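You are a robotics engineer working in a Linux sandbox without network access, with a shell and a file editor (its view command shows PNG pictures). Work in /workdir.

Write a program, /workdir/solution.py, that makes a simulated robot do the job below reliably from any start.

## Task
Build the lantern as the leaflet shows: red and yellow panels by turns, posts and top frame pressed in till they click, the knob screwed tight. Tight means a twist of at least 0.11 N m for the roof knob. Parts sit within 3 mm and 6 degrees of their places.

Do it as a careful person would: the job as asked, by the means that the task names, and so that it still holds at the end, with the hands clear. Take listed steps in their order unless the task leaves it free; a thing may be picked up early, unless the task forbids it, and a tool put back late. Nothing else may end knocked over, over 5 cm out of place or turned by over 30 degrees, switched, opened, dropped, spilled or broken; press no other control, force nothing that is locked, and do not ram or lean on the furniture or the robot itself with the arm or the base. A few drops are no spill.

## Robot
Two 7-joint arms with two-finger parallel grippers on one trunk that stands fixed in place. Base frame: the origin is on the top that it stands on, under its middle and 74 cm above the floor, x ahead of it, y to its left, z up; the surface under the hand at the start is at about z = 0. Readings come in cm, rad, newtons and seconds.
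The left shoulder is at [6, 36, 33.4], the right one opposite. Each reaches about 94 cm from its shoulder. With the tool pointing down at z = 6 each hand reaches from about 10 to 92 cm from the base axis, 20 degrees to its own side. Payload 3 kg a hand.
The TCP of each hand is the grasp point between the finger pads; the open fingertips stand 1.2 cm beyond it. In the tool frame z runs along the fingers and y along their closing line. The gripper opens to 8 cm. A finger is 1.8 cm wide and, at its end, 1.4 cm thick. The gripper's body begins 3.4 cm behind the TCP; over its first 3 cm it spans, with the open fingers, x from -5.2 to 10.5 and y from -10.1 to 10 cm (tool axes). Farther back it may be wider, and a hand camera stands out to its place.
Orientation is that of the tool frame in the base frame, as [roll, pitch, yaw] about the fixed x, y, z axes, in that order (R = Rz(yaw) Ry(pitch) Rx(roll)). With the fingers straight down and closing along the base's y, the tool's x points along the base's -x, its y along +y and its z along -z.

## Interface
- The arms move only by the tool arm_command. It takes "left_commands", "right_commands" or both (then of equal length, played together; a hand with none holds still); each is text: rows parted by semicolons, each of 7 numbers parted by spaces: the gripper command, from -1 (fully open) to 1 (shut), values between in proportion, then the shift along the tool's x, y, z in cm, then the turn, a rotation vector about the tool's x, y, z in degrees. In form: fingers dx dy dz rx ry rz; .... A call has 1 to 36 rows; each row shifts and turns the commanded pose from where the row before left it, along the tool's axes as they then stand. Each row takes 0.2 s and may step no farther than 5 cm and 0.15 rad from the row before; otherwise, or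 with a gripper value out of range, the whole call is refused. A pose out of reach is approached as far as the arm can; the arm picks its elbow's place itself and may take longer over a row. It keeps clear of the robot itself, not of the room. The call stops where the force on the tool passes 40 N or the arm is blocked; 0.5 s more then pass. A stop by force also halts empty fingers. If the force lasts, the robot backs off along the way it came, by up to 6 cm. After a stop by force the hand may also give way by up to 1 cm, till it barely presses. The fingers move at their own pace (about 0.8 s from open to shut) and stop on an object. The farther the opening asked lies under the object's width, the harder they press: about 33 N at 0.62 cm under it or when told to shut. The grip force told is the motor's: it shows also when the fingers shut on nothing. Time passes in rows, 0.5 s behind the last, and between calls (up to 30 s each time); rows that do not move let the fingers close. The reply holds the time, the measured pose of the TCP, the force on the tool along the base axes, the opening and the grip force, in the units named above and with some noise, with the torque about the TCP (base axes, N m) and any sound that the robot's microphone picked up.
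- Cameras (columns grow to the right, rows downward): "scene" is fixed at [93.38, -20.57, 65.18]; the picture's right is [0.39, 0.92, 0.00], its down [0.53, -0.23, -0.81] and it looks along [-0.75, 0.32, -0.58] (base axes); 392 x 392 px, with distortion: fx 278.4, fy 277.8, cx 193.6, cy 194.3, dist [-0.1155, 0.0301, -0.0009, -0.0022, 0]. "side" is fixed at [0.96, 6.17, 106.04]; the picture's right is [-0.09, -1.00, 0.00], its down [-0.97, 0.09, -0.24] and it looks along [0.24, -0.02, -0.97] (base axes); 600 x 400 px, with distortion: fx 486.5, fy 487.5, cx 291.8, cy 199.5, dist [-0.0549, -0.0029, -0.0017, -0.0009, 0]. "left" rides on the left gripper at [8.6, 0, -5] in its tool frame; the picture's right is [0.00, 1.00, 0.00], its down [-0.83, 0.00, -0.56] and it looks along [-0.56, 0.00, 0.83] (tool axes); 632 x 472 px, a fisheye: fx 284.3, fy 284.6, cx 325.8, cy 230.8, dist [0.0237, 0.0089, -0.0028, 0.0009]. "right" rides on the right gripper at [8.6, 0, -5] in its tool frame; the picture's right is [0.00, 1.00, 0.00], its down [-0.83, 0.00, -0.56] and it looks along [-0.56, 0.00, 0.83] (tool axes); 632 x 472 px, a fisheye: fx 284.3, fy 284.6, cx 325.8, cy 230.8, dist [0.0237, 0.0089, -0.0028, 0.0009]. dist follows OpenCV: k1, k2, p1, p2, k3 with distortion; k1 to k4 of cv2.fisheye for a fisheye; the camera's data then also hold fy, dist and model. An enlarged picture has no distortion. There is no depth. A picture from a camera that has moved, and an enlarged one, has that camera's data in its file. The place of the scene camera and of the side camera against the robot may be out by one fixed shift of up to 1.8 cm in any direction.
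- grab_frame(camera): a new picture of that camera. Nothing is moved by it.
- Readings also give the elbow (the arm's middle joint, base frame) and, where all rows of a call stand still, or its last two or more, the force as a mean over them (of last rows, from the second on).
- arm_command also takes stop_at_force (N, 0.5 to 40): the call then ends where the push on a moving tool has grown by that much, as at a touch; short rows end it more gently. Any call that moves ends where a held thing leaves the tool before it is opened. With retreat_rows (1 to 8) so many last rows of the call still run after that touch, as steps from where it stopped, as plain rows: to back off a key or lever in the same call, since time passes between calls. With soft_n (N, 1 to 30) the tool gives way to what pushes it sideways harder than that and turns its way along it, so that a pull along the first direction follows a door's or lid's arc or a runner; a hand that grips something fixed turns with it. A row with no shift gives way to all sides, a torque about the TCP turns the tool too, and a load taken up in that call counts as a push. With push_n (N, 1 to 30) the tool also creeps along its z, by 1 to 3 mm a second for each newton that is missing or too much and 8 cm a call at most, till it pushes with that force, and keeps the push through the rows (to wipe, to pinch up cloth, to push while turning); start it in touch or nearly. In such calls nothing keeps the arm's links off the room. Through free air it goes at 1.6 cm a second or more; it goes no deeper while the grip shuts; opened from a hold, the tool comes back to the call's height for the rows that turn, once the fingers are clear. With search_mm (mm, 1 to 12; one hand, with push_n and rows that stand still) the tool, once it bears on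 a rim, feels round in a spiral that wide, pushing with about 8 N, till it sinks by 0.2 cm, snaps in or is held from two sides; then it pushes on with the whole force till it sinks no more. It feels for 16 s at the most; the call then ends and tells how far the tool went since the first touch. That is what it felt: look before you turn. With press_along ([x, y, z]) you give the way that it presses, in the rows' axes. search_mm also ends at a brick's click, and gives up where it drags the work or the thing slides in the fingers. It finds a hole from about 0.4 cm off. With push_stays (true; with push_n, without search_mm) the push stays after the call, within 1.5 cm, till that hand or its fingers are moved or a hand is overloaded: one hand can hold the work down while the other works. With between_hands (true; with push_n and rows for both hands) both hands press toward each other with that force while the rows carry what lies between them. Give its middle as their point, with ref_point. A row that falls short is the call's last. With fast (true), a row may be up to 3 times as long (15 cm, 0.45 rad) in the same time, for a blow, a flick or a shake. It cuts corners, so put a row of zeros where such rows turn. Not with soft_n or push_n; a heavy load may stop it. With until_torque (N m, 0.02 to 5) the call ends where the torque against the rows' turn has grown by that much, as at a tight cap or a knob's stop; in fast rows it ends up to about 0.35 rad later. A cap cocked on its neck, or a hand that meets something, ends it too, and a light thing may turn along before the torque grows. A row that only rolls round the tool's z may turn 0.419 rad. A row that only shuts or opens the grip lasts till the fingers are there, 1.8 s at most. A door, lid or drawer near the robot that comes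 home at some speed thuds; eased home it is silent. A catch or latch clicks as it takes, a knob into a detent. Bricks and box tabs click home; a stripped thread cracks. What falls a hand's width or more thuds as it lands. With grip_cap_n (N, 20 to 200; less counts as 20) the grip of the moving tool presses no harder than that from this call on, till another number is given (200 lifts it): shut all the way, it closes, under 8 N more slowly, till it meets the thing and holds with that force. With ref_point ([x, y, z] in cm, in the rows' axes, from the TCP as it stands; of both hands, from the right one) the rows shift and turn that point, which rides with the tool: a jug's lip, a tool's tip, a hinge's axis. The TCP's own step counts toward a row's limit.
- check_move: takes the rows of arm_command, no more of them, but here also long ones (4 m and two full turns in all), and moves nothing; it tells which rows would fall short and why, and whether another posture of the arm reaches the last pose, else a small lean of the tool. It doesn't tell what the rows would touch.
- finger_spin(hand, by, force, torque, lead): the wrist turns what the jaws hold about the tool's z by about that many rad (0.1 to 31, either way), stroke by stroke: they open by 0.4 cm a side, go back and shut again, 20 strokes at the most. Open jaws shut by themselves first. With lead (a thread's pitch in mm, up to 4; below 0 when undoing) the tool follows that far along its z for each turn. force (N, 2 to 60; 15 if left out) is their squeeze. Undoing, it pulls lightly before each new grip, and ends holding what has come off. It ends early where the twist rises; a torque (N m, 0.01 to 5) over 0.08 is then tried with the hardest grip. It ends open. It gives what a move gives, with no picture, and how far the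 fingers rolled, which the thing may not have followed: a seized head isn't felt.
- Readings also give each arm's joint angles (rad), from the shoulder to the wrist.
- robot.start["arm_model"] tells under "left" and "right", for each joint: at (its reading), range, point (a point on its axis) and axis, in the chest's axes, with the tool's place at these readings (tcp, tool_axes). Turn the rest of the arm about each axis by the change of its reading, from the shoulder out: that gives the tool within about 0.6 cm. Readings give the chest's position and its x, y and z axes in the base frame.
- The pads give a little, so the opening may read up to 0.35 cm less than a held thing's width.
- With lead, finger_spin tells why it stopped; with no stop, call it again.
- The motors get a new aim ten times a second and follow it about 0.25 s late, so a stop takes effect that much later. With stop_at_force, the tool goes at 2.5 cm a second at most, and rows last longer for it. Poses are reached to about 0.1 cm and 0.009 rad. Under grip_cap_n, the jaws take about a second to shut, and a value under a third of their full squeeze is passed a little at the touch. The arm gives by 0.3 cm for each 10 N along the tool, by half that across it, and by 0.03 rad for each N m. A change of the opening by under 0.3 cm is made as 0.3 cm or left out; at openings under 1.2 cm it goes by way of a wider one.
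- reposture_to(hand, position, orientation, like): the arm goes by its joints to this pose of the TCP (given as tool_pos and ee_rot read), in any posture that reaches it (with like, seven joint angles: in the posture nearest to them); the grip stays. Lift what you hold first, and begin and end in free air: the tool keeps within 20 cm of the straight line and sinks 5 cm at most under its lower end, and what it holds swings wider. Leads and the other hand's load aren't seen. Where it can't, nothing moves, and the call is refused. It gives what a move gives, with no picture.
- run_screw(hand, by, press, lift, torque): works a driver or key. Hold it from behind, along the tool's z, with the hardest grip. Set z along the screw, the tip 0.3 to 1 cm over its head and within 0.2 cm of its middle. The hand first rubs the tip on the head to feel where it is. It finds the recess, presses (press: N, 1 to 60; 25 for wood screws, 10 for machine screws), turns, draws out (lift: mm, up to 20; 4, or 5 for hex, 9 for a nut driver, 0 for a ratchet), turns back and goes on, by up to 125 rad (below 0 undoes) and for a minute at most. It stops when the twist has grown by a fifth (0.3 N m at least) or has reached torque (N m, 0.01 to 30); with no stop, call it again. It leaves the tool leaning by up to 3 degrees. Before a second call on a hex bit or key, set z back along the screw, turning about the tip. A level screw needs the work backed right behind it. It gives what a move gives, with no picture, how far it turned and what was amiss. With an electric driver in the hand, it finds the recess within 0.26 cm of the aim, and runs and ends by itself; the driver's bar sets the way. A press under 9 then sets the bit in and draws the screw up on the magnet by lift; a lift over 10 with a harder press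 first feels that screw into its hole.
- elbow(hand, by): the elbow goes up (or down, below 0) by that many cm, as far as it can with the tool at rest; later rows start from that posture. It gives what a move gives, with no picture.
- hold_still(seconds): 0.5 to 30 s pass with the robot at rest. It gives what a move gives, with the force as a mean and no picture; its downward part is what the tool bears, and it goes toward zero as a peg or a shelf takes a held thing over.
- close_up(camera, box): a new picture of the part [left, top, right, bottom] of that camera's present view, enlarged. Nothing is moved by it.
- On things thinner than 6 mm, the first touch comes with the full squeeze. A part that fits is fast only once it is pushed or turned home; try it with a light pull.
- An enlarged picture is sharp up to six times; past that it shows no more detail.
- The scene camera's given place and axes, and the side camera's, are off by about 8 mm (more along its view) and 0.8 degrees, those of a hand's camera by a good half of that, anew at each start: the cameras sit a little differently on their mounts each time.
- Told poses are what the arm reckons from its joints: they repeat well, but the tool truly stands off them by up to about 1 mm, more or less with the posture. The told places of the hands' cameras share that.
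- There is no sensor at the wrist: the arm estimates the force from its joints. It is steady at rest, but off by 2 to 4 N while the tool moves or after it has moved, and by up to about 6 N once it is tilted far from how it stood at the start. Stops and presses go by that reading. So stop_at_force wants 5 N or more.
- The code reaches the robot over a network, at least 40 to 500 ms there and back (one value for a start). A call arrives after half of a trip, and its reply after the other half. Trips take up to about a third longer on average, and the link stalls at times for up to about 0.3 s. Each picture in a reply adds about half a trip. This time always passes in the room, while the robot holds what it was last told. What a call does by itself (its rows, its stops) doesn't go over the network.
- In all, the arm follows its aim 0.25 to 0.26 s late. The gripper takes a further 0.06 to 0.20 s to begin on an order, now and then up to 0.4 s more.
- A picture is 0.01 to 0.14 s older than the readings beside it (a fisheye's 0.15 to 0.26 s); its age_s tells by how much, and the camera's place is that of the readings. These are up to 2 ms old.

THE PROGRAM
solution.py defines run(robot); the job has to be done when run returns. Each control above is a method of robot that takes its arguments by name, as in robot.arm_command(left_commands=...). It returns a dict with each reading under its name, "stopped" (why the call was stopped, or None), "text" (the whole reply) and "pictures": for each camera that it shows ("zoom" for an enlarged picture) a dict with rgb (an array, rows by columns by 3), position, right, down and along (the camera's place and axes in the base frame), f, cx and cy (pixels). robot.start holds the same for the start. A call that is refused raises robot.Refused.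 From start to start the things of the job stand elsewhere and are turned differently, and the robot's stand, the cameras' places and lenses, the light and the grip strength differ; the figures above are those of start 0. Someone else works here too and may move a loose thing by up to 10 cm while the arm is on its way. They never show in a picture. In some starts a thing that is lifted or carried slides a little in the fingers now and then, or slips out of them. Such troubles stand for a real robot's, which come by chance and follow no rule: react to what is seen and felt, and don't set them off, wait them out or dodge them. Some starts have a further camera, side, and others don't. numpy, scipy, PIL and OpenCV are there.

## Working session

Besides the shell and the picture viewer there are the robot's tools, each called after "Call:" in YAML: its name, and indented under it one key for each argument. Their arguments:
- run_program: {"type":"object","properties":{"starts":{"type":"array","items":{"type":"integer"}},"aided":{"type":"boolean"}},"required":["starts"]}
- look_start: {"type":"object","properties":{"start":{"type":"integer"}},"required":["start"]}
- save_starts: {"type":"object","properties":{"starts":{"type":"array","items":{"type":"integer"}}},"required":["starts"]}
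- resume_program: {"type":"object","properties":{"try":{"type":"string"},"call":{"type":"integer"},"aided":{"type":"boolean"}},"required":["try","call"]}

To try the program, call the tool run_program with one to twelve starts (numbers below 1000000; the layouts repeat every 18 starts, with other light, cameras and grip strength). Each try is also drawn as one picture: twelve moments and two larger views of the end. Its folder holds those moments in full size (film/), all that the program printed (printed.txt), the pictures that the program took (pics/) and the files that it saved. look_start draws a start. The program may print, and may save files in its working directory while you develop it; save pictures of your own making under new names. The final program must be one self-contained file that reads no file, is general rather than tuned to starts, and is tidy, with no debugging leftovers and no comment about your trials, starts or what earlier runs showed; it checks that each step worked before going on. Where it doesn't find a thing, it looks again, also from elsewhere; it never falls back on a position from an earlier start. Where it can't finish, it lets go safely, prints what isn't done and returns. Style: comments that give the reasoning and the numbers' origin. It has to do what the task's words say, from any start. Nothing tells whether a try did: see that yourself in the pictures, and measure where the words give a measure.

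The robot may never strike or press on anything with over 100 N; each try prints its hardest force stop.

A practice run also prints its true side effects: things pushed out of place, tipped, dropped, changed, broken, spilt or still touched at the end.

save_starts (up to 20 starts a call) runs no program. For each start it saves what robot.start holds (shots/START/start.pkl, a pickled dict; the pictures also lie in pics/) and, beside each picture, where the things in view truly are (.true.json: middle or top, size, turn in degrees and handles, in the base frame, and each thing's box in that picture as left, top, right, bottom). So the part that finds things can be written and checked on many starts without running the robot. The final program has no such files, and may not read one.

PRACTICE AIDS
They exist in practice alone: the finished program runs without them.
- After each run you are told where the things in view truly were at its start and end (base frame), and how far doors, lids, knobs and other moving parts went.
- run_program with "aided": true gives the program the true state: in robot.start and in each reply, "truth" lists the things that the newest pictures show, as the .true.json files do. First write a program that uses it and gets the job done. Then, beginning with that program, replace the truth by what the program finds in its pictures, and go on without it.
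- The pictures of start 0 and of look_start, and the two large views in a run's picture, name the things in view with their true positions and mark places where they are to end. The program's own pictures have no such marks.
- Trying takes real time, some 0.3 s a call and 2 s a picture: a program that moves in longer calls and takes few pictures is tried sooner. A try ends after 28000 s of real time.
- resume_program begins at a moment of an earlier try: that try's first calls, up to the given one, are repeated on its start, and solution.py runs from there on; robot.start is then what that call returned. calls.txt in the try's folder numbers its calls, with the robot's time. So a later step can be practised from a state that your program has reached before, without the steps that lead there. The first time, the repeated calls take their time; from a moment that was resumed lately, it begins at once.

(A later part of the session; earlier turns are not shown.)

```bash
cd /workdir; cat src/4_finding.py; cat src/2_vision.py
```

```text
# ------------------------------------------------------------------------------------------------
# Finding things by their colours
# ------------------------------------------------------------------------------------------------

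def chroma(rgb):
    """Log ratios of red and blue to green, which light and shade leave alone."""
    return np.log(rgb[..., ::2] / rgb[..., 1:2])


def table_chroma(views):
    """The bare table's colour, against which a camera's colour cast is taken out. It is the
    commonest colour in front of the robot, at the table's height."""
    spots, found = lattice(np.arange(5, 60, 2), np.arange(-60, 61, 2), [0]), []
    for view in views:
        pixels = view.project(spots)
        found.append(chroma(sample(view.rgb, pixels[None])[0][view.usable(pixels)]))
    found = np.vstack(found)
    peers = [(length(found - colour) < 0.04).sum() * (colour[0] > colour[1]) for colour in found[::5]]
    typical = found[::5][np.argmax(peers)]
    return np.median(found[length(found - typical) < 0.08], axis=0)


def colour_maps(view, table):
    """For each colour a picture that runs from -1 (surely not) to 1 (surely it). The limits lie
    halfway between the measured colours of the parts, relative to the table's."""
    red, blue = np.moveaxis(chroma(view.rgb) - table.astype(np.float32), -1, 0)
    cool = blue - red
    maps = {"blue": (cool - 0.42) / 0.12,
            "red": (red - 0.45) / 0.12,
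            "brown": (0.13 - np.hypot(red - 0.25, blue + 0.16)) / 0.06,
            "gold": np.minimum(-blue - 0.33, 0.55 - red) / 0.1,
            "amber": (-blue - 0.14) / 0.08,
            "straw": (0.11 - np.hypot(red - 0.06, blue + 0.18)) / 0.05,
            "pale": np.minimum((cool - 0.05) / 0.04, (0.4 - cool) / 0.1)}
    rows, columns = np.indices(red.shape)
    usable = view.usable(np.dstack([columns, rows])) & ~covered(view, view.blockers)
    return {name: np.clip(value, -1, 1) * usable for name, value in maps.items()}


def covered(view, spheres):
    """The part of the picture that the spheres cover."""
    mask = np.zeros(view.rgb.shape[:2], np.uint8)
    rays = spheres[:, :3] - view.eye
    near = (unit(rays) @ view.pose[:3, 2] > 0.1) & (length(rays) > spheres[:, 3])
    radii = view.picture["f"] * (spheres[:, 3] + 0.4) / length(rays)
    for pixel, radius in zip(view.project(spheres[near, :3]), radii[near]):
        cv2.circle(mask, (int(pixel[0]), int(pixel[1])), int(1.1 * radius) + 1, 1, -1)
    return mask > 0


class Search:
    """Scores poses of one kind against the colours in some views.

    Where a known thing covers the picture nothing speaks against a pose, since the thing may hide
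    it; and nothing speaks for it either if that thing has the same colour."""

    def __init__(self, kind, views, known):
        self.kind, self.layers = kind, []
        for view in views:
            maps = {colour: view.colours[colour].copy() for colour, _, _ in kind.marks}
            for other, pose in [piece for thing in known if thing.kind is not TRAY for piece in thing.pieces]:
                mask = covered(view, moved_balls(pose, other.spheres))
                for colour, image in maps.items():
                    image[mask] = 0 if colour in other.colours else np.maximum(image[mask], 0)
            self.layers.append((view, maps))

    def scores(self, poses):
        """About 1 for a pose that all views confirm; 0 or less where there is nothing."""
        poses, groups = poses.astype(np.float32), []
        trusts = [np.minimum(1, 40 / length(poses[:, :3, 3] - view.eye)) ** 2 * self.kind.facing(poses, view.eye)
                  for view, _ in self.layers]
        for colour, sign, points in self.kind.marks:
            marks, total, weight = apply(poses, points), 0, 0.1
            for (view, maps), trust in zip(self.layers, trusts):
                value = sample(maps[colour], view.project(marks))
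                total = total + trust * sign * value.mean(1)
                weight = weight + trust * (0.25 + 0.75 * (value != 0).mean(1))
            groups.append(total / weight)
        # Bare table meets every "should not", so the worst group of marks counts for half.
        return (np.min(groups, axis=0) + np.mean(groups, axis=0)) / 2

    def refine(self, poses, sigma, rounds=7):
        """The best pose near the given ones, by a random search that narrows, and its score."""
        for k in range(rounds):
            parents = poses[RANDOM.integers(len(poses), size=500)]
            steps = RANDOM.normal(size=(500, 6)) * sigma * 0.7 ** k
            children = parents.copy()
            children[:, :3, :3] = Rotation.from_rotvec(steps[:, 3:]).as_matrix() @ parents[:, :3, :3]
            pivot = self.kind.spheres[:, :3].mean(0)
            children[:, :3, 3] += steps[:, :3] + (parents - children)[:, :3, :3] @ pivot
            poses = np.vstack([poses, children])
            scores = self.scores(poses)
            poses = poses[np.argsort(-scores)[:10]]
        return poses[0], scores.max()

    def best(self, spots, rests, yaws=None):
        """Tries the rest poses at every spot and in every direction, and refines the best."""
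        size = np.ptp(self.kind.spheres[:, :2], axis=0).max()
        turned = []
        for rest in rests:
            period = self.kind.period if abs(rest[2, 2]) > 0.9 else 360
            middle = apply(rest, self.kind.spheres[:, :3]).mean(0)
            turned += [turn("z", yaw) @ shift(*-middle[:2]) @ rest
                       for yaw in yaws or np.arange(0, max(period, 1), 15)]
        seeds, values = [], []
        for pose in turned:
            poses = np.repeat(pose[None], len(spots), 0)
            poses[:, :3, 3] += spots
            scores = self.scores(poses)
            top = np.argsort(-scores)[:20]
            seeds += list(poses[top])
            values += list(scores[top])
        seeds = np.array(seeds)[np.argsort(values)[::-1][:20]]
        return self.refine(seeds, spread(0.4 + 0.03 * size, 0, 0, 8))

    def askew(self, spot):
        """The best of all poses near the spot, however turned, as a part may lean on another thing."""
        spheres, poses = self.kind.spheres, np.tile(np.eye(4), (12000, 1, 1))
        poses[:, :3, :3] = Rotation.random(len(poses), random_state=RANDOM).as_matrix()
        points = apply(poses, spheres[:, :3])
        poses[:, :2, 3] = spot[:2] - points.mean(1)[:, :2] + RANDOM.normal(0, 1.5, (len(poses), 2))
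        poses[:, 2, 3] = spot[2] - (points[..., 2] - spheres[:, 3]).min(1) + RANDOM.exponential(0.5, len(poses))
        return self.refine(poses[np.argsort(-self.scores(poses))[:30]], spread(0.8, 0.8, 12, 12), 10)


class Thing:
    def __init__(self, kind, pose, known=False):
        self.kind, self.pose = kind, pose
        self.known = known          # its pose is known well enough to choose a grip
        self.set_down = 0           # how often it has been set down for a new grip
        self.failed = []            # the arms and tool poses with which it went wrong

    @property
    def spheres(self):
        return moved_balls(self.pose, self.kind.spheres)

    @property
    def pieces(self):
        """The kinds and poses of the parts that it is made of."""
        return [(kind, self.pose @ seat) for kind, seat in getattr(self.kind, "parts", [(self.kind, STANDING)])]

    @property
    def middle(self):
        return self.spheres[:, :3].mean(0)

    def fell_at(self, point):
        """Guesses that it lies under the point."""
        self.pose = self.kind.rests[-1]
        self.pose = shift(*(point - self.middle)[:2]) @ self.pose

    def found_at(self, pose):
        """Of the upright poses that look alike, it takes the one that is turned the least."""
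        if self.kind.period and pose[2, 2] > 0.9:
            turned = heading(pose[:3, 0]) - heading(self.pose[:3, 0])
            pose = pose @ turn("z", wrapped(turned, self.kind.period) - turned)
        self.pose = pose


class Table:
    """What is known to stand on the table."""
    AREA = (-8, 70), (-64, 64)      # as far as the arms can work

    def __init__(self):
        self.things, self.lantern = [], None
        self.stands = {POST: [], RED: [], YELLOW: []}     # the trays' sockets and slots

    def of(self, kind):
        return [thing for thing in self.things if thing.kind is kind]

    def spheres(self, *without):
        return np.vstack([NO_BALLS] + [thing.spheres for thing in self.things if thing not in without])

    def floor(self, points):
        """The height of the top under each point: the base, a tray's floor or the table."""
        heights = np.zeros(len(points))
        for tray in self.of(TRAY):
            heights[np.all(np.abs(apply(inverse(tray.pose), points)[:, :2]) < TRAY.half, 1)] = TRAY.floor
        if self.lantern in self.things:
            heights[length(points[:, :2] - self.lantern.pose[:2, 3]) < 6.8] = BASE.top
        return heights

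    def spots(self, xs, ys, step):
        points = lattice(np.arange(*xs, step), np.arange(*ys, step), [0])
        return points + self.floor(points)[:, None] * UP

    def search(self, kind, views, *without):
        return Search(kind, views, [thing for thing in self.things if thing not in without])

    def find(self, kind, views, area=AREA, rests=None, yaws=None, without=()):
        """The likeliest pose of a thing of this kind, and its score."""
        step = np.clip(np.ptp(kind.marks[0][2], axis=0).max() / 7, 0.5 if kind is CANDLE else 0.9, 2.5)
        spots = self.spots(*area, step) * [1, 1, not isinstance(kind, (Tray, Lantern))]
        return self.search(kind, views, *without).best(spots, rests or kind.rests, yaws)

    def read_racks(self, views):
        """Each tray has a row of six places, 4.2 cm apart, along one of its long sides."""
        def rows(offset):
            return [np.array([tray.pose @ shift(4.2 * (k - 2.5), side * offset, TRAY.floor) @ turn("z", 90)
                              for k in range(6)]) for tray in self.of(TRAY) for side in (-1, 1)]

        search = self.search(POST, views)
        sockets = max(rows(10.75), key=lambda row: search.scores(row).sum())
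        self.things += [Thing(POST, pose, known=True) for pose in sockets]
        searches = self.search(RED, views), self.search(YELLOW, views)
        slots = max(rows(9.75), key=lambda row: np.maximum(*(s.scores(row) for s in searches)).sum())
        # Only a panel's top shows past its neighbours, and only where it is seen from the side.
        votes, tops = np.zeros(6), apply(slots, lattice([-1.4, -0.7, 0.7, 1.4], [0], [8.5, 9.2, 9.9]))
        for view in views:
            sight = tops.mean(1) - view.eye
            facing = np.abs(unit(sight) @ slots[0][:3, 1]) * (40 / length(sight)) ** 2
            votes += facing * sample(view.colours["red"] - view.colours["straw"], view.project(tops)).mean(1)
        self.things += [Thing(RED if vote > np.median(votes) else YELLOW, pose, known=True)
                        for pose, vote in zip(slots, votes)]
        slots = list(slots)
        self.stands = {POST: list(sockets), RED: slots, YELLOW: slots}

    def is_stand(self, kind, pose):
        """Whether a part with this pose stands in a socket or slot of a tray."""
        return pose[2, 2] > 0.97 and any(length(stand[:3, 3] - pose[:3, 3]) < 1.2 for stand in self.stands.get(kind, ()))

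    def racked(self, thing):
        return self.is_stand(thing.kind, thing.pose)

    def remember_stand(self, thing):
        """A part measured in its rack shows exactly where that socket or slot is."""
        stands = self.stands[thing.kind]
        mouth = apply(thing.pose, 1.5 * UP[None])[0]
        nearest = np.argmin([length(stand[:3, 3] - mouth) for stand in stands])
        stands[nearest] = shift(*mouth[:2], thing.pose[2, 3]) @ turn("z", heading(thing.pose[:3, 0]))

# ------------------------------------------------------------------------------------------------
# Pictures, and fitting a part's edges to them
# ------------------------------------------------------------------------------------------------

class View:
    """One picture of a hand camera, whole (fisheye) or enlarged (pinhole)."""

    def __init__(self, picture, mount):
        self.picture = picture
        # The blur takes out the grain; the offset keeps colour ratios sane in black places.
        self.rgb = cv2.GaussianBlur(picture["rgb"].astype(np.float32), (0, 0), 1.0) + 4
        axes = np.array([picture["right"], picture["down"], picture["along"]]).T
        self.told = shift(*picture["position"])
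        self.told[:3, :3] = Rotation.from_matrix(axes).as_matrix()
        self.blockers = NO_BALLS        # parts of the robot that stand in the picture
        self.remount(mount)

    def remount(self, mount):
        """`mount` is the step from the told to the true camera pose, in the camera's own axes."""
        self.pose = self.told @ nudged(np.eye(4), mount)
        self.eye = self.pose[:3, 3]

    def pixels(self, local):
        """Where points given in the camera's frame show in the picture."""
        p = self.picture
        if p.get("model") == "fisheye":
            off_axis = np.hypot(local[..., 0], local[..., 1]) + 1e-9
            theta = np.arctan2(off_axis, local[..., 2])
            scale = theta * np.polyval([*p["dist"][::-1], 1], theta ** 2) / off_axis
        else:
            scale = 1 / np.maximum(local[..., 2], 1e-3)
        return np.stack([p["cx"] + p["f"] * local[..., 0] * scale,
                         p["cy"] + p.get("fy", p["f"]) * local[..., 1] * scale], -1)

    def project(self, points):
        return self.pixels((points - self.eye) @ self.pose[:3, :3])

    def inside(self, pixels, border=4):
        size = np.array(self.rgb.shape[1::-1])
        return np.all((pixels > border) & (pixels < size - border), axis=-1)

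    def usable(self, pixels):
        """Leaves out a whole picture's black corners and the palm, which fills it from row 410 on."""
        if self.picture.get("model") != "fisheye":
            return self.inside(pixels)
        centre = self.picture["cx"], self.picture["cy"]
        return self.inside(pixels) & (length(pixels - centre) < 300) & (pixels[..., 1] < 410)


def sample(image, pixels):
    """Interpolated values at a 2-D array of pixels. OpenCV takes at most 32767 rows at a time."""
    return np.concatenate([cv2.remap(image, part, None, cv2.INTER_LINEAR, borderMode=cv2.BORDER_REPLICATE)
                           for part in np.array_split(pixels.astype(np.float32), 1 + len(pixels) // 30000)])


def hidden(eye, points, spheres):
    """Which points lie behind one of the spheres, as seen from the eye."""
    rays, centres = points - eye, spheres[:, :3] - eye
    along = unit(rays) @ centres.T
    missed_by = (centres ** 2).sum(1) - along ** 2
    in_front = (along > 0) & (along < length(rays)[:, None] - spheres[:, 3])
    return (in_front & (missed_by < spheres[:, 3] ** 2)).any(1)


# Points on a model's edges, the edge's direction there, the way across it, and the weights of
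# red, green and blue whose sum rises that way.
Edges = namedtuple("Edges", "points along across contrast")

# Weights for the contrasts that occur. Each uses the colour that the inner side lacks the most.
OFF_GOLD = (-0.5, -0.5, 1.0)
OFF_RED = (-1.0, 1.0, 0.0)          # also off the red-brown wood
OFF_WARM = (-1.0, 0.0, 1.0)
OFF_DARK = (0.4, 0.4, 0.2)
OFF_DARK_RIM = (-0.3, 0.7, 0.3)
ONTO_RED = (1.0, -1.0, 0.0)


def edges(points, along, across, contrast):
    return Edges(points, *(np.broadcast_to(np.asarray(v, float), points.shape)
                           for v in (along, across, contrast)))


def joined(parts):
    return Edges(*(np.vstack(column) for column in zip(*parts)))


def chosen(parts, keep):
    return Edges(*(column[keep] for column in parts))


def moved_edges(pose, parts):
    axes = pose[:3, :3].T
    return Edges(apply(pose, parts.points), parts.along @ axes, parts.across @ axes, parts.contrast)


def ring(radius, height, contrast, count=16):
    out = circle(1, 0, count)
    return edges(circle(radius, height, count), np.cross(UP, out), out, contrast)


def line(start, end, across, contrast, count=8):
    start, end = np.array(start, float), np.array(end, float)
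    return edges(np.linspace(start, end, count), unit(end - start), across, contrast)


def sixfold(*parts):
    return joined([moved_edges(turn("z", 60 * k), part) for k in range(6) for part in parts])


def silhouette(profile, eye, contrast, hexagon=False):
    """The outline of a turned solid, or of a hexagonal one with corners on its x axis, as seen from
    the eye. The profile lists (radius, height) from the bottom up."""
    radii, heights = np.array(profile, float).T
    if hexagon:
        parts = [sixfold(line([0.95 * r, 0.0866 * r, h], [0.55 * r, 0.7794 * r, h], UP, contrast))
                 for r, h in profile]
    else:
        parts = [ring(r, h, contrast, int(np.clip(24 * r, 12, 60))) for r, h in profile if r > 0.1]
        for (r0, h0), (r1, h1) in zip(profile, profile[1:]):
            # A cone's two outline generators are where a plane through the eye touches it.
            cosine = (r0 + (r1 - r0) * (eye[2] - h0) / (h1 - h0)) / (length(eye[:2]) + 1e-9)
            for side in (-1, 1) if abs(cosine) < 1 and h1 - h0 > 0.2 else ():
                around = heading(eye) + side * np.degrees(np.arccos(cosine))
                low, high = circle(r0, h0, 1, around)[0], circle(r1, h1, 1, around)[0]
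                parts.append(line(0.9 * low + 0.1 * high, 0.1 * low + 0.9 * high, UP, contrast,
                                  int(np.clip(3 * (h1 - h0), 3, 24))))
    points, along, _, weights = joined(parts)
    sight = unit(points - eye)
    across = unit(np.cross(along, sight))
    depths = np.sinh(np.linspace(-6, 6, 161)) * 0.05      # dense near the edge, out to 10 cm

    def strikes(side):
        ray = (points + side * across)[:, None] + sight[:, None] * depths[:, None]
        radius = length(ray[..., :2])
        if hexagon:
            radius = (ray @ circle(1 / 0.866, 0, 6, 30).T).max(-1)
        return (radius < np.interp(ray[..., 2], heights, radii, left=-1, right=-1)).any(1)

    # A candidate is on the outline if a ray just to one side strikes the solid and the other misses.
    ahead, behind = strikes(0.03), strikes(-0.03)
    return chosen(Edges(points, along, across * np.where(ahead, -1, 1)[:, None], weights), ahead != behind)


# step: the fitted parameters; doubt: their standard deviations; share: the part of the visible
# model edges that the pictures confirm; count: how many edge points do so.
Fit = namedtuple("Fit", "step doubt share count")

EDGE_MIN = 0.06         # the least relative colour change that counts as an edge; grain gives 0.02
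EDGE_NOISE = 3.0        # px; well above the scatter, as model errors are shared by many points


def edge_responses(view, pixels, normals, contrast, reach, signed):
    """How strongly each edge shows at offsets of -reach ... reach px along its normal."""
    offsets = np.arange(-reach - 1.5, reach + 1.51, 0.5)
    track = pixels[:, None] + offsets[:, None] * normals[:, None]
    beside = (normals[:, ::-1] * [-1, 1])[:, None]
    colours = sum(sample(view.rgb, track + k * beside) for k in (-2, 0, 2))
    # Dividing by the local mean makes the response independent of the light, while a step in it
    # stays symmetric, so that its middle is the edge.
    mean = cv2.blur(colours, (25, 1), borderType=cv2.BORDER_REPLICATE)[:, 3:-3]
    change = ((colours[:, 6:] - colours[:, :-6]) / mean * contrast[:, None]).sum(2)
    return change if signed else np.abs(change)


def best_basin(votes, slopes):
    """The parameters, in sigmas, that put the most edge points on their votes. A population narrows
    in from coarse to fine; half of its steps slide a single edge far while the others stay put."""
    count, rows, centre = slopes.shape[1], np.arange(len(votes)), votes.shape[1] // 2
    slides = unit(slopes @ inverse(np.eye(count) + slopes.T @ slopes))
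    elite = np.zeros((1, count))
    for scatter in 1.3 * 0.6 ** np.arange(12):
        slack = 2 * int(max(1.0, 0.3 * scatter * np.median(length(slopes)))) + 1
        widened = cv2.blur(cv2.dilate(votes, np.ones((1, slack))), (slack, 1))
        steps = np.vstack([scatter * RANDOM.normal(size=(600, count)),
                           1.3 * RANDOM.normal(size=(600, 1)) * RANDOM.choice(slides, 600)])
        tries = np.vstack([elite, RANDOM.choice(elite, len(steps)) + steps])
        columns = np.clip(np.rint(2 * tries @ slopes.T).astype(int) + centre, 0, 2 * centre)
        elite = tries[np.argsort(0.004 * (tries ** 2).sum(1) - widened[rows, columns].mean(1))[:20]]
    return elite[0]


def fit_edges(kind, views, placing, sigma, spheres=NO_BALLS):
    """Fits the parameters of `placing(step, view)`, the kind's pose in the view's camera frame.

    `sigma` tells how far each parameter may be off. A random search over that range finds the
    basin, so that no edge is taken for its neighbour; Gauss-Newton rounds then finish."""
    count = len(sigma)

    def measure(scaled, reach):
        """Per edge point: its responses, and how far (px) one sigma of each parameter moves it."""
        responses, slopes = [], []
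        for view in views:
            local = placing(scaled * sigma, view)
            model = kind.outline(inverse(local)[:3, 3])
            seen = view.inside(view.pixels(apply(local, model.points)))
            seen &= ~hidden(view.eye, apply(view.pose @ local, model.points), np.vstack([spheres, view.blockers]))
            if not seen.any():
                continue
            points, along, across, contrast = chosen(model, seen)
            pixels, ahead, outside = (view.pixels(apply(local, points + 0.01 * d))
                                      for d in (0, along, across))
            normals = unit((ahead - pixels)[:, ::-1] * [1, -1])
            normals *= np.sign(((outside - pixels) * normals).sum(1))[:, None]
            probes = np.array([placing((scaled + 0.01 * e) * sigma, view) for e in np.eye(count)])
            slopes.append(((view.pixels(apply(probes, points)) - pixels) * normals).sum(2).T / 0.01)
            responses.append(edge_responses(view, pixels, normals, contrast, reach, kind.signed))
        return (np.vstack(responses), np.vstack(slopes)) if slopes else (None, None)

    scaled, reach = np.zeros(count), 90
    failure = Fit(scaled, sigma, 0.0, 0)
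    responses, slopes = measure(scaled, reach)
    if responses is None:
        return failure
    scaled = best_basin(np.clip(responses / (4 * EDGE_MIN) - 0.2, 0, 1).astype(np.float32), slopes)
    for reach in (8, 5, 4, 3):
        responses, slopes = measure(scaled, reach)
        if responses is None:
            return failure
        offsets = np.arange(-reach, reach + 0.1, 0.5)
        peak = 1 + np.argmax((responses * np.exp(-0.5 * (offsets / reach) ** 2))[:, 1:-1], 1)
        before, top, after = (responses[np.arange(len(peak)), peak + k] for k in (-1, 0, 1))
        found = offsets[peak] + 0.5 * np.clip((before - after) / (2 * (before - 2 * top + after) - 1e-9), -1, 1)
        change = np.zeros(count)
        for _ in range(6):
            error = found - slopes @ change
            weight = (top > EDGE_MIN) / (1 + (error / (0.25 * reach)) ** 2) / EDGE_NOISE ** 2
            normal = slopes.T @ (weight[:, None] * slopes) + np.eye(count)
            change = np.linalg.solve(normal, slopes.T @ (weight * found) - scaled)
        scaled = scaled + change
    good = (top > EDGE_MIN) & (np.abs(error) < 1.5)
    return Fit(scaled * sigma, np.sqrt(np.diag(inverse(normal))) * sigma, good.mean(), int(good.sum()))


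def fit_pose(kind, pose, views, sigma, spheres=NO_BALLS, frame=None):
    """The kind's pose near the given one that fits the views best, and the fit itself.

    `sigma` holds for the frame, by default a level one at the part's foot and turned with it. An
    arm's true place is off by up to 0.1 cm with its posture, so each further view may shift by that."""
    if frame is None:
        frame = shift(*pose[:3, 3]) @ turn("z", heading(pose[:3, 0]))
    within = inverse(frame) @ pose

    def stepped(step):
        return frame @ nudged(np.eye(4), step[:6]) @ within

    def placing(step, view):
        shifts = np.r_[0, 0, 0, step[6:]].reshape(-1, 3)
        return inverse(view.pose) @ shift(*shifts[views.index(view)]) @ stepped(step)

    fit = fit_edges(kind, views, placing, np.r_[sigma, np.full(3 * len(views) - 3, 0.1)], spheres)
    return stepped(fit.step), fit
```

```bash
cd /workdir; for s in 45 50 52 71; do echo == $s; grep -E "stroke" runs/032_start$s/log.txt | cut -c1-210 | tail -9; done; cat dev/t8.py; cat dev/lg.py
```

```text
== 45
1418  stroke 238.286 231.303 629.967 None (27.65 5.58 20.02 t0.4 h-155 y-11) [-0.1   0.08  0.11] [5.6 4.4 9.7] 2.53 [([27.5, 5.6, 1.2], -89.0)]
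1460  stroke 238.687 232.105 862.072 None (27.51 5.70 20.05 t0.7 h126 y-10) [-0.22 -0.19  0.12] [ 4.7 -5.5 10.7] 2.53 [([27.5, 5.6, 1.2], -89.0)]
1487  stroke 238.286 231.303 1093.375 None (27.49 5.64 19.94 t0.2 h109 y-10) [-0.07  0.06  0.12] [ 2.6 -2.4  7.3] 2.5 [([27.4, 5.6, 1.2], -89.0)]
1512  stroke 238.629 230.902 1324.277 None (27.53 5.67 19.86 t0.2 h18 y-10) [-0.08 -0.28  0.12] [ 1.  -4.3  9.6] 2.53 [([27.4, 5.7, 1.2], -89.0)]
1538  stroke 238.286 231.188 1555.466 None (27.52 5.64 19.82 t0.2 h-179 y-10) [-0.23 -0.17  0.01] [ 0.  -3.2 10. ] 2.56 [([27.4, 5.7, 1.2], -89.0)]
1576  stroke 237.885 229.756 1785.222 None (27.50 5.65 19.76 t0.4 h-68 y-10) [-0.23 -0.2   0.08] [-1.3 -4.  12.9] 2.5 [([27.5, 5.7, 1.2], -89.0)]
1610  stroke 237.025 229.928 2015.15 None (27.54 5.62 19.71 t0.5 h-82 y-11) [-0.02  0.05  0.06] [ 3.6 -0.1  8.9] 2.53 [([27.5, 5.7, 1.2], -89.0)]
1646  stroke 237.312 173.835 2188.985 stopped in row 28 (right hand): the torque grew by the amount asked; the commanded pose is now the measured one (27.45 5.65 19.53 t0.2 h-44 y46) [ 0.   -0.1   0.03] [-1.  -
1655  stroke 237.483 0.802 2189.787 stopped in row 3 (right hand): the torque grew by the amount asked; the commanded pose is now the measured one (27.41 5.66 19.60 t0.3 h170 y-140) [-0.01 -0.05  0.18] [0.2 0.1
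== 50
1420  stroke 224.535 199.504 1146.66 None (35.39 -9.76 19.91 t0.4 h-153 y171) [ 0.01 -0.15 -0.11] [-1.4 -0.2  8. ] 2.5 [([35.4, -9.8, 1.2], -98.0)]
1460  stroke 214.794 187.3 1333.96 None (35.39 -9.75 19.81 t0.2 h85 y175) [ 0.09  0.24 -0.08] [ 4.  -1.8 10.3] 2.5 [([35.4, -9.8, 1.2], -98.0)]
1490  stroke 215.195 77.177 1411.138 stopped in row 15 (left hand): the torque grew by the amount asked; the commanded pose is now the measured one (35.33 -9.70 19.83 t0.3 h-103 y-61) [-0.12  0.16 -0.1 ] [1.3 1
1537  stroke 228.202 200.077 1611.215 None (35.34 -9.75 19.77 t0.0 h-95 y175) [-0.06  0.02 -0.23] [-0.9  3.5 10.1] 2.53 [([35.4, -9.8, 1.2], -98.0)]
1551  stroke 214.737 1.833 1613.048 stopped in row 3 (left hand): the torque grew by the amount asked; the commanded pose is now the measured one (35.32 -9.72 19.26 t0.4 h8 y23) [-0.02  0.11 -0.15] [1.  0.9 1.5
1578  stroke 236.223 63.025 1676.073 stopped in row 13 (left hand): the torque grew by the amount asked; the commanded pose is now the measured one (35.34 -9.81 18.86 t0.3 h-4 y-21) [-0.03  0.   -0.21] [0.  0.4
1608  stroke 233.014 206.322 1882.396 None (35.36 -9.76 19.68 t0.6 h176 y173) [-0.2   0.09 -0.12] [ 1.5 -2.5  9. ] 2.48 [([35.4, -9.8, 1.2], -98.0)]
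1640  stroke 215.31 146.219 2028.614 stopped in row 26 (left hand): the torque grew by the amount asked; the commanded pose is now the measured one (35.33 -9.77 19.60 t0.3 h110 y-140) [ 0.05 -0.1  -0.18] [-0.6 
1649  stroke 219.493 0.688 2029.302 stopped in row 3 (left hand): the torque grew by the amount asked; the commanded pose is now the measured one (35.31 -9.70 19.67 t0.1 h-61 y29) [ 0.14 -0.2  -0.06] [-1.3  0.8
== 52
1091  stroke 238.114 231.475 461.174 None (39.01 -0.01 20.54 t0.4 h115 y150) [-0.07  0.18  0.02] [-0.6 -2.  11.7] 2.44 [([38.9, 0.0, 1.2], -89.0)]
1117  stroke 239.088 231.647 692.821 None (38.96 0.00 20.47 t0.2 h-7 y151) [-0.06  0.12  0.  ] [-1.1  0.7  9.3] 2.52 [([38.9, 0.0, 1.2], -90.0)]
1139  stroke 238.916 231.188 924.009 None (38.89 0.01 20.33 t0.0 h61 y151) [-0.44  0.14 -0.1 ] [ 3.  -2.6  7.6] 2.52 [([38.9, 0.0, 1.2], -90.0)]
1154  stroke 237.827 20.397 944.406 stopped in row 6 (left hand): the torque grew by the amount asked; the commanded pose is now the measured one (38.94 0.03 20.36 t0.2 h106 y1) [-0.19  0.19  0.05] [1.9 0.4 1.7
1178  stroke 237.999 230.558 1174.965 None (38.87 0.01 20.31 t0.3 h133 y150) [-0.26  0.4   0.05] [3.1 3.4 8.4] 2.52 [([38.9, 0.0, 1.2], -90.0)]
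1219  stroke 237.827 231.188 1406.153 None (38.92 -0.01 20.22 t0.5 h123 y150) [-0.19  0.19  0.06] [-0.9  1.7  9.1] 2.52 [([38.9, 0.0, 1.2], -90.0)]
1256  stroke 238.515 230.902 1637.055 None (38.88 -0.03 19.68 t0.1 h60 y150) [-0.11  0.43 -0.04] [1.4 1.2 8.3] 2.48 [([38.9, 0.0, 1.2], -90.0)]
1268  stroke 237.827 11.23 1648.285 stopped in row 4 (left hand): the torque grew by the amount asked; the commanded pose is now the measured one (38.87 0.04 19.07 t0.2 h128 y9) [-0.33 -0.03 -0.17] [1.  1.  1.6
1281  stroke 238.343 5.099 1653.384 stopped in row 4 (left hand): the torque grew by the amount asked; the commanded pose is now the measured one (38.91 0.02 18.91 t0.4 h134 y16) [-0.47  0.46 -0.06] [ 2.4  1.1 
== 71
1871  stroke 220.581 198.759 901.263 None (27.95 -5.40 20.04 t0.4 h15 y28) [-0.16 -0.2  -0.07] [-1.1  1.7  6.8] 2.5 [([27.8, -5.5, 1.2], -83.0)]
1907  stroke 220.295 199.103 1100.365 None (27.95 -5.46 19.83 t0.1 h-11 y27) [-0.17  0.13 -0.23] [ 0.1 -0.4 12.9] 2.53 [([27.9, -5.5, 1.2], -83.0)]
1926  stroke 220.295 44.29 1144.655 stopped in row 9 (right hand): the torque grew by the amount asked; the commanded pose is now the measured one (27.82 -5.53 19.47 t0.0 h108 y-162) [ 0.2  -0.04 -0.14] [-0.1 -
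1948  stroke 235.994 212.281 1356.936 None (27.95 -5.46 19.82 t0.3 h-169 y29) [-0.05 -0.1  -0.04] [-3.  -0.1  7.1] 2.51 [([27.9, -5.5, 1.2], -84.0)]
1988  stroke 219.779 142.552 1499.488 stopped in row 25 (right hand): the torque grew by the amount asked; the commanded pose is now the measured one (27.92 -5.44 19.51 t0.1 h-79 y90) [ 0.2   0.   -0.08] [-1.3 
2023  stroke 227.113 204.431 1703.919 None (27.97 -5.47 19.73 t0.4 h-91 y27) [ 0.12  0.05 -0.15] [ 3.2  2.2 10.6] 2.51 [([27.9, -5.5, 1.2], -84.0)]
2057  stroke 219.779 198.186 1902.105 None (27.97 -5.44 19.65 t0.4 h84 y26) [ 0.   -0.03 -0.09] [ 3.9 -2.1  9.8] 2.53 [([27.9, -5.5, 1.2], -84.0)]
2074  stroke 219.722 108.919 2011.025 stopped in row 19 (right hand): the torque grew by the amount asked; the commanded pose is now the measured one (27.83 -5.42 19.67 t0.4 h162 y127) [ 0.23 -0.05 -0.08] [-1.1
2081  stroke 231.181 0.573 2011.598 stopped in row 3 (right hand): the torque grew by the amount asked; the commanded pose is now the measured one (27.92 -5.55 19.69 t0.2 h-78 y-106) [ 0.1  -0.02 -0.15] [ 0.2 -
exec(open('/workdir/dev/t1.py').read())
# planner dry run with a fake robot
W=pickle.load(open('/workdir/dev/worlds.pkl','rb')); TR=pickle.load(open('/workdir/dev/truth.pkl','rb'))
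K={k.name:k for k in (TRAY,LEAFLET,BASE,HOLDER,CANDLE,POST,RED,YELLOW,FRAME,ROOF,KNOB)}
class R: 
    start=pickle.load(open('/workdir/shots/0/start.pkl','rb'))
Arm.reaches=lambda s,p:True
Planner.use=lambda s,a:None
_note=note
def note(*a):
    if a[0]=='WAY': _note(*a)
def world(l):
    b=Builder(R()); tb=b.table; tb.things=[Thing(K[n],p,K[n] in (POST,RED,YELLOW,TRAY,LEAFLET,BASE)) for n,p in W[l]]
    tb.lantern=tb.of(BASE)[0]; tb.lantern.kind=Lantern()
    tb.of(CANDLE)[0].pose=tpose(TR[l]['battery candle'][0])
    sl=[t.pose for t in tb.of(RED)+tb.of(YELLOW)]; tb.stands={POST:[t.pose for t in tb.of(POST)],RED:sl,YELLOW:sl}
    return b
def dry(b,kind,seats):
    tb=b.table
    for rep in range(5):
        th=max(tb.of(kind),key=lambda t:(not tb.racked(t) or t.set_down>0,t.pose[0,3]))
        free=[s for s in seats if not tb.lantern.kind.has(kind,s)]
        print('%-8s'%kind.name[:8],end='')
        try: w=b.planner.choose(th,free); seat=w.seat
        except AttributeError as e: print('FAIL',e,describe(th.pose)); seat=free[0]
        if seat is not None:
            tb.things.remove(th); tb.lantern.kind=Lantern((*tb.lantern.kind.parts,(kind,seat))); return
        th.pose=w.goal; th.set_down+=1
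        if kind is KNOB and w.goal[2,2]>.8: th.pose=shift(*w.goal[:2,3],tb.floor(w.goal[None,:3,3])[0])
if __name__=='__main__':
  for l in map(int,sys.argv[1:]):
    b=world(l); print('LAYOUT',l)
    for kind,seats in STEPS:
        for _ in seats: dry(b,kind,seats)
import sys,re,glob
# lg.py run [from] [to] [-a]: compact log
a=[x for x in sys.argv[1:] if x!='-a']; full='-a' in sys.argv
d=sorted(glob.glob('/workdir/runs/'+a[0]+'*'))[0]; L=open(d+'/log.txt').read().splitlines()
i=next((k for k,l in enumerate(L) if len(a)>1 and re.search(a[1],l)),0)
j=next((k for k,l in enumerate(L) if k>i and len(a)>2 and re.search(a[2],l)),len(L))
out=[]
for l in L[i:j]:
    if not full and re.search(r'settle |travel',l): continue
    l=re.sub(r'step \[.*\] share','sh',l); l=re.sub(r'dbt.*','',l)
    l=re.sub(r"stopped in row (\d+) \(\w+ hand\): the force on the tool changed by as much[^']*",r'F\1',l).replace('arm_command ','')
    l=re.sub(r' +',' ',l)
    if ' truth ' in l: out[-1]+=re.sub(r'.*err','err',l); continue
    if re.search(r"! \d+ \['F\d+'\]",l): continue
    out.append(l[:230])
print('\n'.join(out))
```

```bash
cd /workdir; for s in 57; do echo == $s; cat runs/032_start$s/printed.txt | head -20; python3 dev/lg.py 032_start$s | grep -E "=====|WAY|SETBACK|way\?|REPOST|in the way" | cut -c1-220 | tail -42; done
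```

```text
== 57
Stopped, as the knob couldn't be put in. Not put in: knob.
1925 way? 4.0 left (30.98 -29.97 2.50 t0.0 h-157 y112) -> (33.53 -0.42 20.76 t0.0 h-77 y134) False left hand would fall short: row 10, 11, 12, 13 (row 10: the arm would meet the other arm; short by 10.1 cm and 0.611 rad;
1926 way? 4.0 left (30.98 -29.97 2.50 t0.0 h-157 y157) -> (33.53 -0.42 20.76 t0.0 h-77 y134) False left hand would fall short: row 9, 10, 11, 12 (row 9: the arm would meet the other arm; short by 10.1 cm and 0.524 rad; a
1927 way? 4.3 right (30.98 -29.97 2.50 t0.0 h-157 y-98) -> (33.53 -0.42 20.76 t0.0 h-77 y-31) False right hand would fall short: row 6, 7 (row 6: the arm would meet the robot's body; short by 7.9 cm and 0.0 rad; another 
1931 way? 5.4 left (30.98 -29.97 2.50 t0.0 h-157 y127) -> (33.53 -0.42 20.76 t0.0 h-77 y134) False left hand would fall short: row 9, 10, 11, 12 (row 9: the arm would meet the other arm; short by 10.1 cm and 0.593 rad; a
1931 way? 6.1 left (30.98 -29.97 2.50 t0.0 h-157 y142) -> (33.53 -0.42 20.76 t0.0 h-77 y134) False left hand would fall short: row 9, 10, 11, 12 (row 9: the arm would meet the other arm; short by 10.1 cm and 0.559 rad; a
1934 WAY 74.7 right (30.98 -29.97 2.24 t30.0 h7 y7) -> (31.00 -30.00 2.24 t30.0 h15 y15) False 2.55
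1952 ===== knob (31.00 -30.00 0.60 T0.0 y0.0) 1801.8 call 1216
1973 way? 1.7 left (30.94 -29.96 2.05 t0.1 h-126 y141) -> (33.53 -0.42 20.31 t0.0 h-77 y-106) False left hand would fall short: row 9, 10, 11, 12 (row 9: the arm would meet the other arm; short by 10.7 cm and 0.593 rad; 
1974 way? 1.7 left (30.94 -29.96 2.05 t0.1 h-126 y171) -> (33.53 -0.42 20.31 t0.0 h-77 y-106) False left hand would fall short: row 8, 9, 10, 11 (row 8: the arm would meet the other arm; short by 10.7 cm and 0.524 rad; a
1976 way? 2.0 right (30.94 -29.96 2.05 t0.1 h-126 y21) -> (33.53 -0.42 20.31 t0.0 h-77 y74) False right hand would fall short: row 6, 7 (row 6: the arm would meet the robot's body; short by 8.7 cm and 0.0 rad; another po
1977 way? 2.0 right (30.94 -29.96 2.05 t0.1 h-126 y51) -> (33.53 -0.42 20.31 t0.0 h-77 y74) False right hand would fall short: row 7, 8 (row 7: the arm would meet the robot's body; short by 8.7 cm and 0.0 rad; another po
1982 way? 2.4 left (30.94 -29.96 2.05 t0.1 h-126 y126) -> (33.53 -0.42 20.31 t0.0 h-77 y-106) False left hand would fall short: row 9, 10, 11, 12 (row 9: the arm would meet the other arm; short by 10.8 cm and 0.628 rad; 
1984 way? 2.7 right (30.94 -29.96 2.05 t0.1 h-126 y6) -> (33.53 -0.42 20.31 t0.0 h-77 y74) False right hand would fall short: row 6, 7 (row 6: the arm would meet the robot's body; short by 8.7 cm and 0.0 rad; another pos
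1987 way? 2.9 right (30.93 -29.96 2.50 t0.1 h-126 y-84) -> (33.53 -0.42 20.76 t0.0 h-77 y-31) False right hand would fall short: row 5, 6 (row 5: the arm would meet the robot's body; short by 8.2 cm and 0.0 rad; another 
1987 way? 2.9 right (30.93 -29.96 2.50 t0.1 h-126 y-114) -> (33.53 -0.42 20.76 t0.0 h-77 y-31) False right hand would fall short: row 6, 7 (row 6: the arm would meet the robot's body; short by 8.2 cm and 0.0 rad; another
1991 way? 3.1 left (30.94 -29.96 2.05 t0.1 h-126 y156) -> (33.53 -0.42 20.31 t0.0 h-77 y-106) False left hand would fall short: row 9, 10, 11, 12 (row 9: the arm would meet the other arm; short by 10.7 cm and 0.559 rad; 
1992 way? 3.4 right (30.94 -29.96 2.05 t0.1 h-126 y36) -> (33.53 -0.42 20.31 t0.0 h-77 y74) False right hand would fall short: row 7, 8 (row 7: the arm would meet the robot's body; short by 8.7 cm and 0.0 rad; another po
1994 way? 3.7 right (30.93 -29.96 2.50 t0.1 h-126 y-129) -> (33.53 -0.42 20.76 t0.0 h-77 y-31) False right hand would fall short: row 5, 6, 7, 8 (row 5: the arm would meet the robot's body; short by 8.9 cm and 0.367 rad;
1998 way? 4.0 left (30.93 -29.96 2.50 t0.1 h-126 y126) -> (33.53 -0.42 20.76 t0.0 h-77 y134) False left hand would fall short: row 9, 10, 11, 12 (row 9: the arm would meet the other arm; short by 10.8 cm and 0.628 rad; a
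1999 way? 4.0 left (30.93 -29.96 2.50 t0.1 h-126 y171) -> (33.53 -0.42 20.76 t0.0 h-77 y134) False left hand would fall short: row 8, 9, 10, 11 (row 8: the arm would meet the other arm; short by 10.7 cm and 0.524 rad; an
2000 way? 4.3 right (30.93 -29.96 2.50 t0.1 h-126 y-99) -> (33.53 -0.42 20.76 t0.0 h-77 y-31) False right hand would fall short: row 6, 7 (row 6: the arm would meet the robot's body; short by 8.2 cm and 0.0 rad; another 
2004 way? 5.4 left (30.93 -29.96 2.50 t0.1 h-126 y141) -> (33.53 -0.42 20.76 t0.0 h-77 y134) False left hand would fall short: row 9, 10, 11, 12 (row 9: the arm would meet the other arm; short by 10.7 cm and 0.593 rad; a
2005 way? 6.1 left (30.93 -29.96 2.50 t0.1 h-126 y156) -> (33.53 -0.42 20.76 t0.0 h-77 y134) False left hand would fall short: row 9, 10, 11, 12 (row 9: the arm would meet the other arm; short by 10.7 cm and 0.559 rad; a
2008 WAY 80.7 right (30.94 -29.96 2.24 t30.0 h21 y21) -> (31.00 -30.00 2.24 t30.0 h15 y15) False 2.55
2032 ===== knob (31.00 -30.00 0.60 T0.0 y-15.0) 1868.3 call 1265
2057 way? 1.7 left (30.96 -29.98 2.05 t0.0 h175 y141) -> (33.53 -0.42 20.31 t0.0 h-77 y-106) False left hand would fall short: row 9, 10, 11, 12 (row 9: the arm would meet the other arm; short by 10.8 cm and 0.593 rad; a
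2058 way? 1.7 left (30.96 -29.98 2.05 t0.0 h175 y111) -> (33.53 -0.42 20.31 t0.0 h-77 y-106) False left hand would fall short: row 9, 10, 11, 12, 13 (row 9: the arm would meet the other arm; short by 0.5 cm and 0.035 rad
2061 way? 2.0 right (30.96 -29.98 2.05 t0.0 h175 y6) -> (33.53 -0.42 20.31 t0.0 h-77 y74) False right hand would fall short: row 6, 7 (row 6: the arm would meet the robot's body; short by 8.2 cm and 0.0 rad; another post
2061 way? 2.0 right (30.96 -29.98 2.05 t0.0 h175 y36) -> (33.53 -0.42 20.31 t0.0 h-77 y74) False right hand would fall short: row 7, 8 (row 7: the arm would meet the robot's body; short by 8.2 cm and 0.0 rad; another pos
2066 way? 2.4 left (30.96 -29.98 2.05 t0.0 h175 y156) -> (33.53 -0.42 20.31 t0.0 h-77 y-106) False left hand would fall short: row 9, 10, 11, 12 (row 9: the arm would meet the other arm; short by 10.8 cm and 0.559 rad; a
2069 way? 2.7 right (30.96 -29.98 2.05 t0.0 h175 y-9) -> (33.53 -0.42 20.31 t0.0 h-77 y74) False right hand would fall short: row 5, 6 (row 5: the arm would meet the robot's body; short by 8.1 cm and 0.0 rad; another pos
2072 way? 2.9 right (30.96 -29.98 2.50 t0.0 h175 y-84) -> (33.53 -0.42 20.76 t0.0 h-77 y-31) False right hand would fall short: row 5, 6 (row 5: the arm would meet the robot's body; short by 7.7 cm and 0.0 rad; another p
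2072 way? 2.9 right (30.96 -29.98 2.50 t0.0 h175 y-114) -> (33.53 -0.42 20.76 t0.0 h-77 y-31) False right hand would fall short: row 6, 7 (row 6: the arm would meet the robot's body; short by 7.7 cm and 0.0 rad; another 
2077 way? 3.1 left (30.96 -29.98 2.05 t0.0 h175 y126) -> (33.53 -0.42 20.31 t0.0 h-77 y-106) False left hand would fall short: row 9, 10, 11, 12 (row 9: the arm would meet the other arm; short by 10.8 cm and 0.628 rad; a
2079 way? 3.4 right (30.96 -29.98 2.05 t0.0 h175 y21) -> (33.53 -0.42 20.31 t0.0 h-77 y74) False right hand would fall short: row 6, 7 (row 6: the arm would meet the robot's body; short by 8.2 cm and 0.0 rad; another pos
2082 way? 3.6 right (30.96 -29.98 2.50 t0.0 h175 y-129) -> (33.53 -0.42 20.76 t0.0 h-77 y-31) False right hand would fall short: row 5, 6, 7, 8 (row 5: the arm would meet the robot's body; short by 8.8 cm and 0.349 rad; 
2086 way? 4.0 left (30.96 -29.98 2.50 t0.0 h175 y156) -> (33.53 -0.42 20.76 t0.0 h-77 y134) False left hand would fall short: row 9, 10, 11, 12 (row 9: the arm would meet the other arm; short by 10.8 cm and 0.559 rad; an
2087 way? 4.0 left (30.96 -29.98 2.50 t0.0 h175 y111) -> (33.53 -0.42 20.76 t0.0 h-77 y134) False left hand would fall short: row 9, 10, 11, 12, 13 (row 9: the arm would meet the other arm; short by 0.5 cm and 0.035 rad;
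2088 way? 4.3 right (30.96 -29.98 2.50 t0.0 h175 y-99) -> (33.53 -0.42 20.76 t0.0 h-77 y-31) False right hand would fall short: row 6, 7 (row 6: the arm would meet the robot's body; short by 7.7 cm and 0.0 rad; another p
2095 way? 5.4 left (30.96 -29.98 2.50 t0.0 h175 y141) -> (33.53 -0.42 20.76 t0.0 h-77 y134) False left hand would fall short: row 9, 10, 11, 12 (row 9: the arm would meet the other arm; short by 10.8 cm and 0.593 rad; an
2096 way? 6.1 left (30.96 -29.98 2.50 t0.0 h175 y126) -> (33.53 -0.42 20.76 t0.0 h-77 y134) False left hand would fall short: row 9, 10, 11, 12 (row 9: the arm would meet the other arm; short by 10.8 cm and 0.628 rad; an
2099 WAY 86.7 right (30.96 -29.98 2.24 t30.0 h6 y6) -> (31.00 -30.00 2.24 t30.0 h15 y15) False 2.55
```

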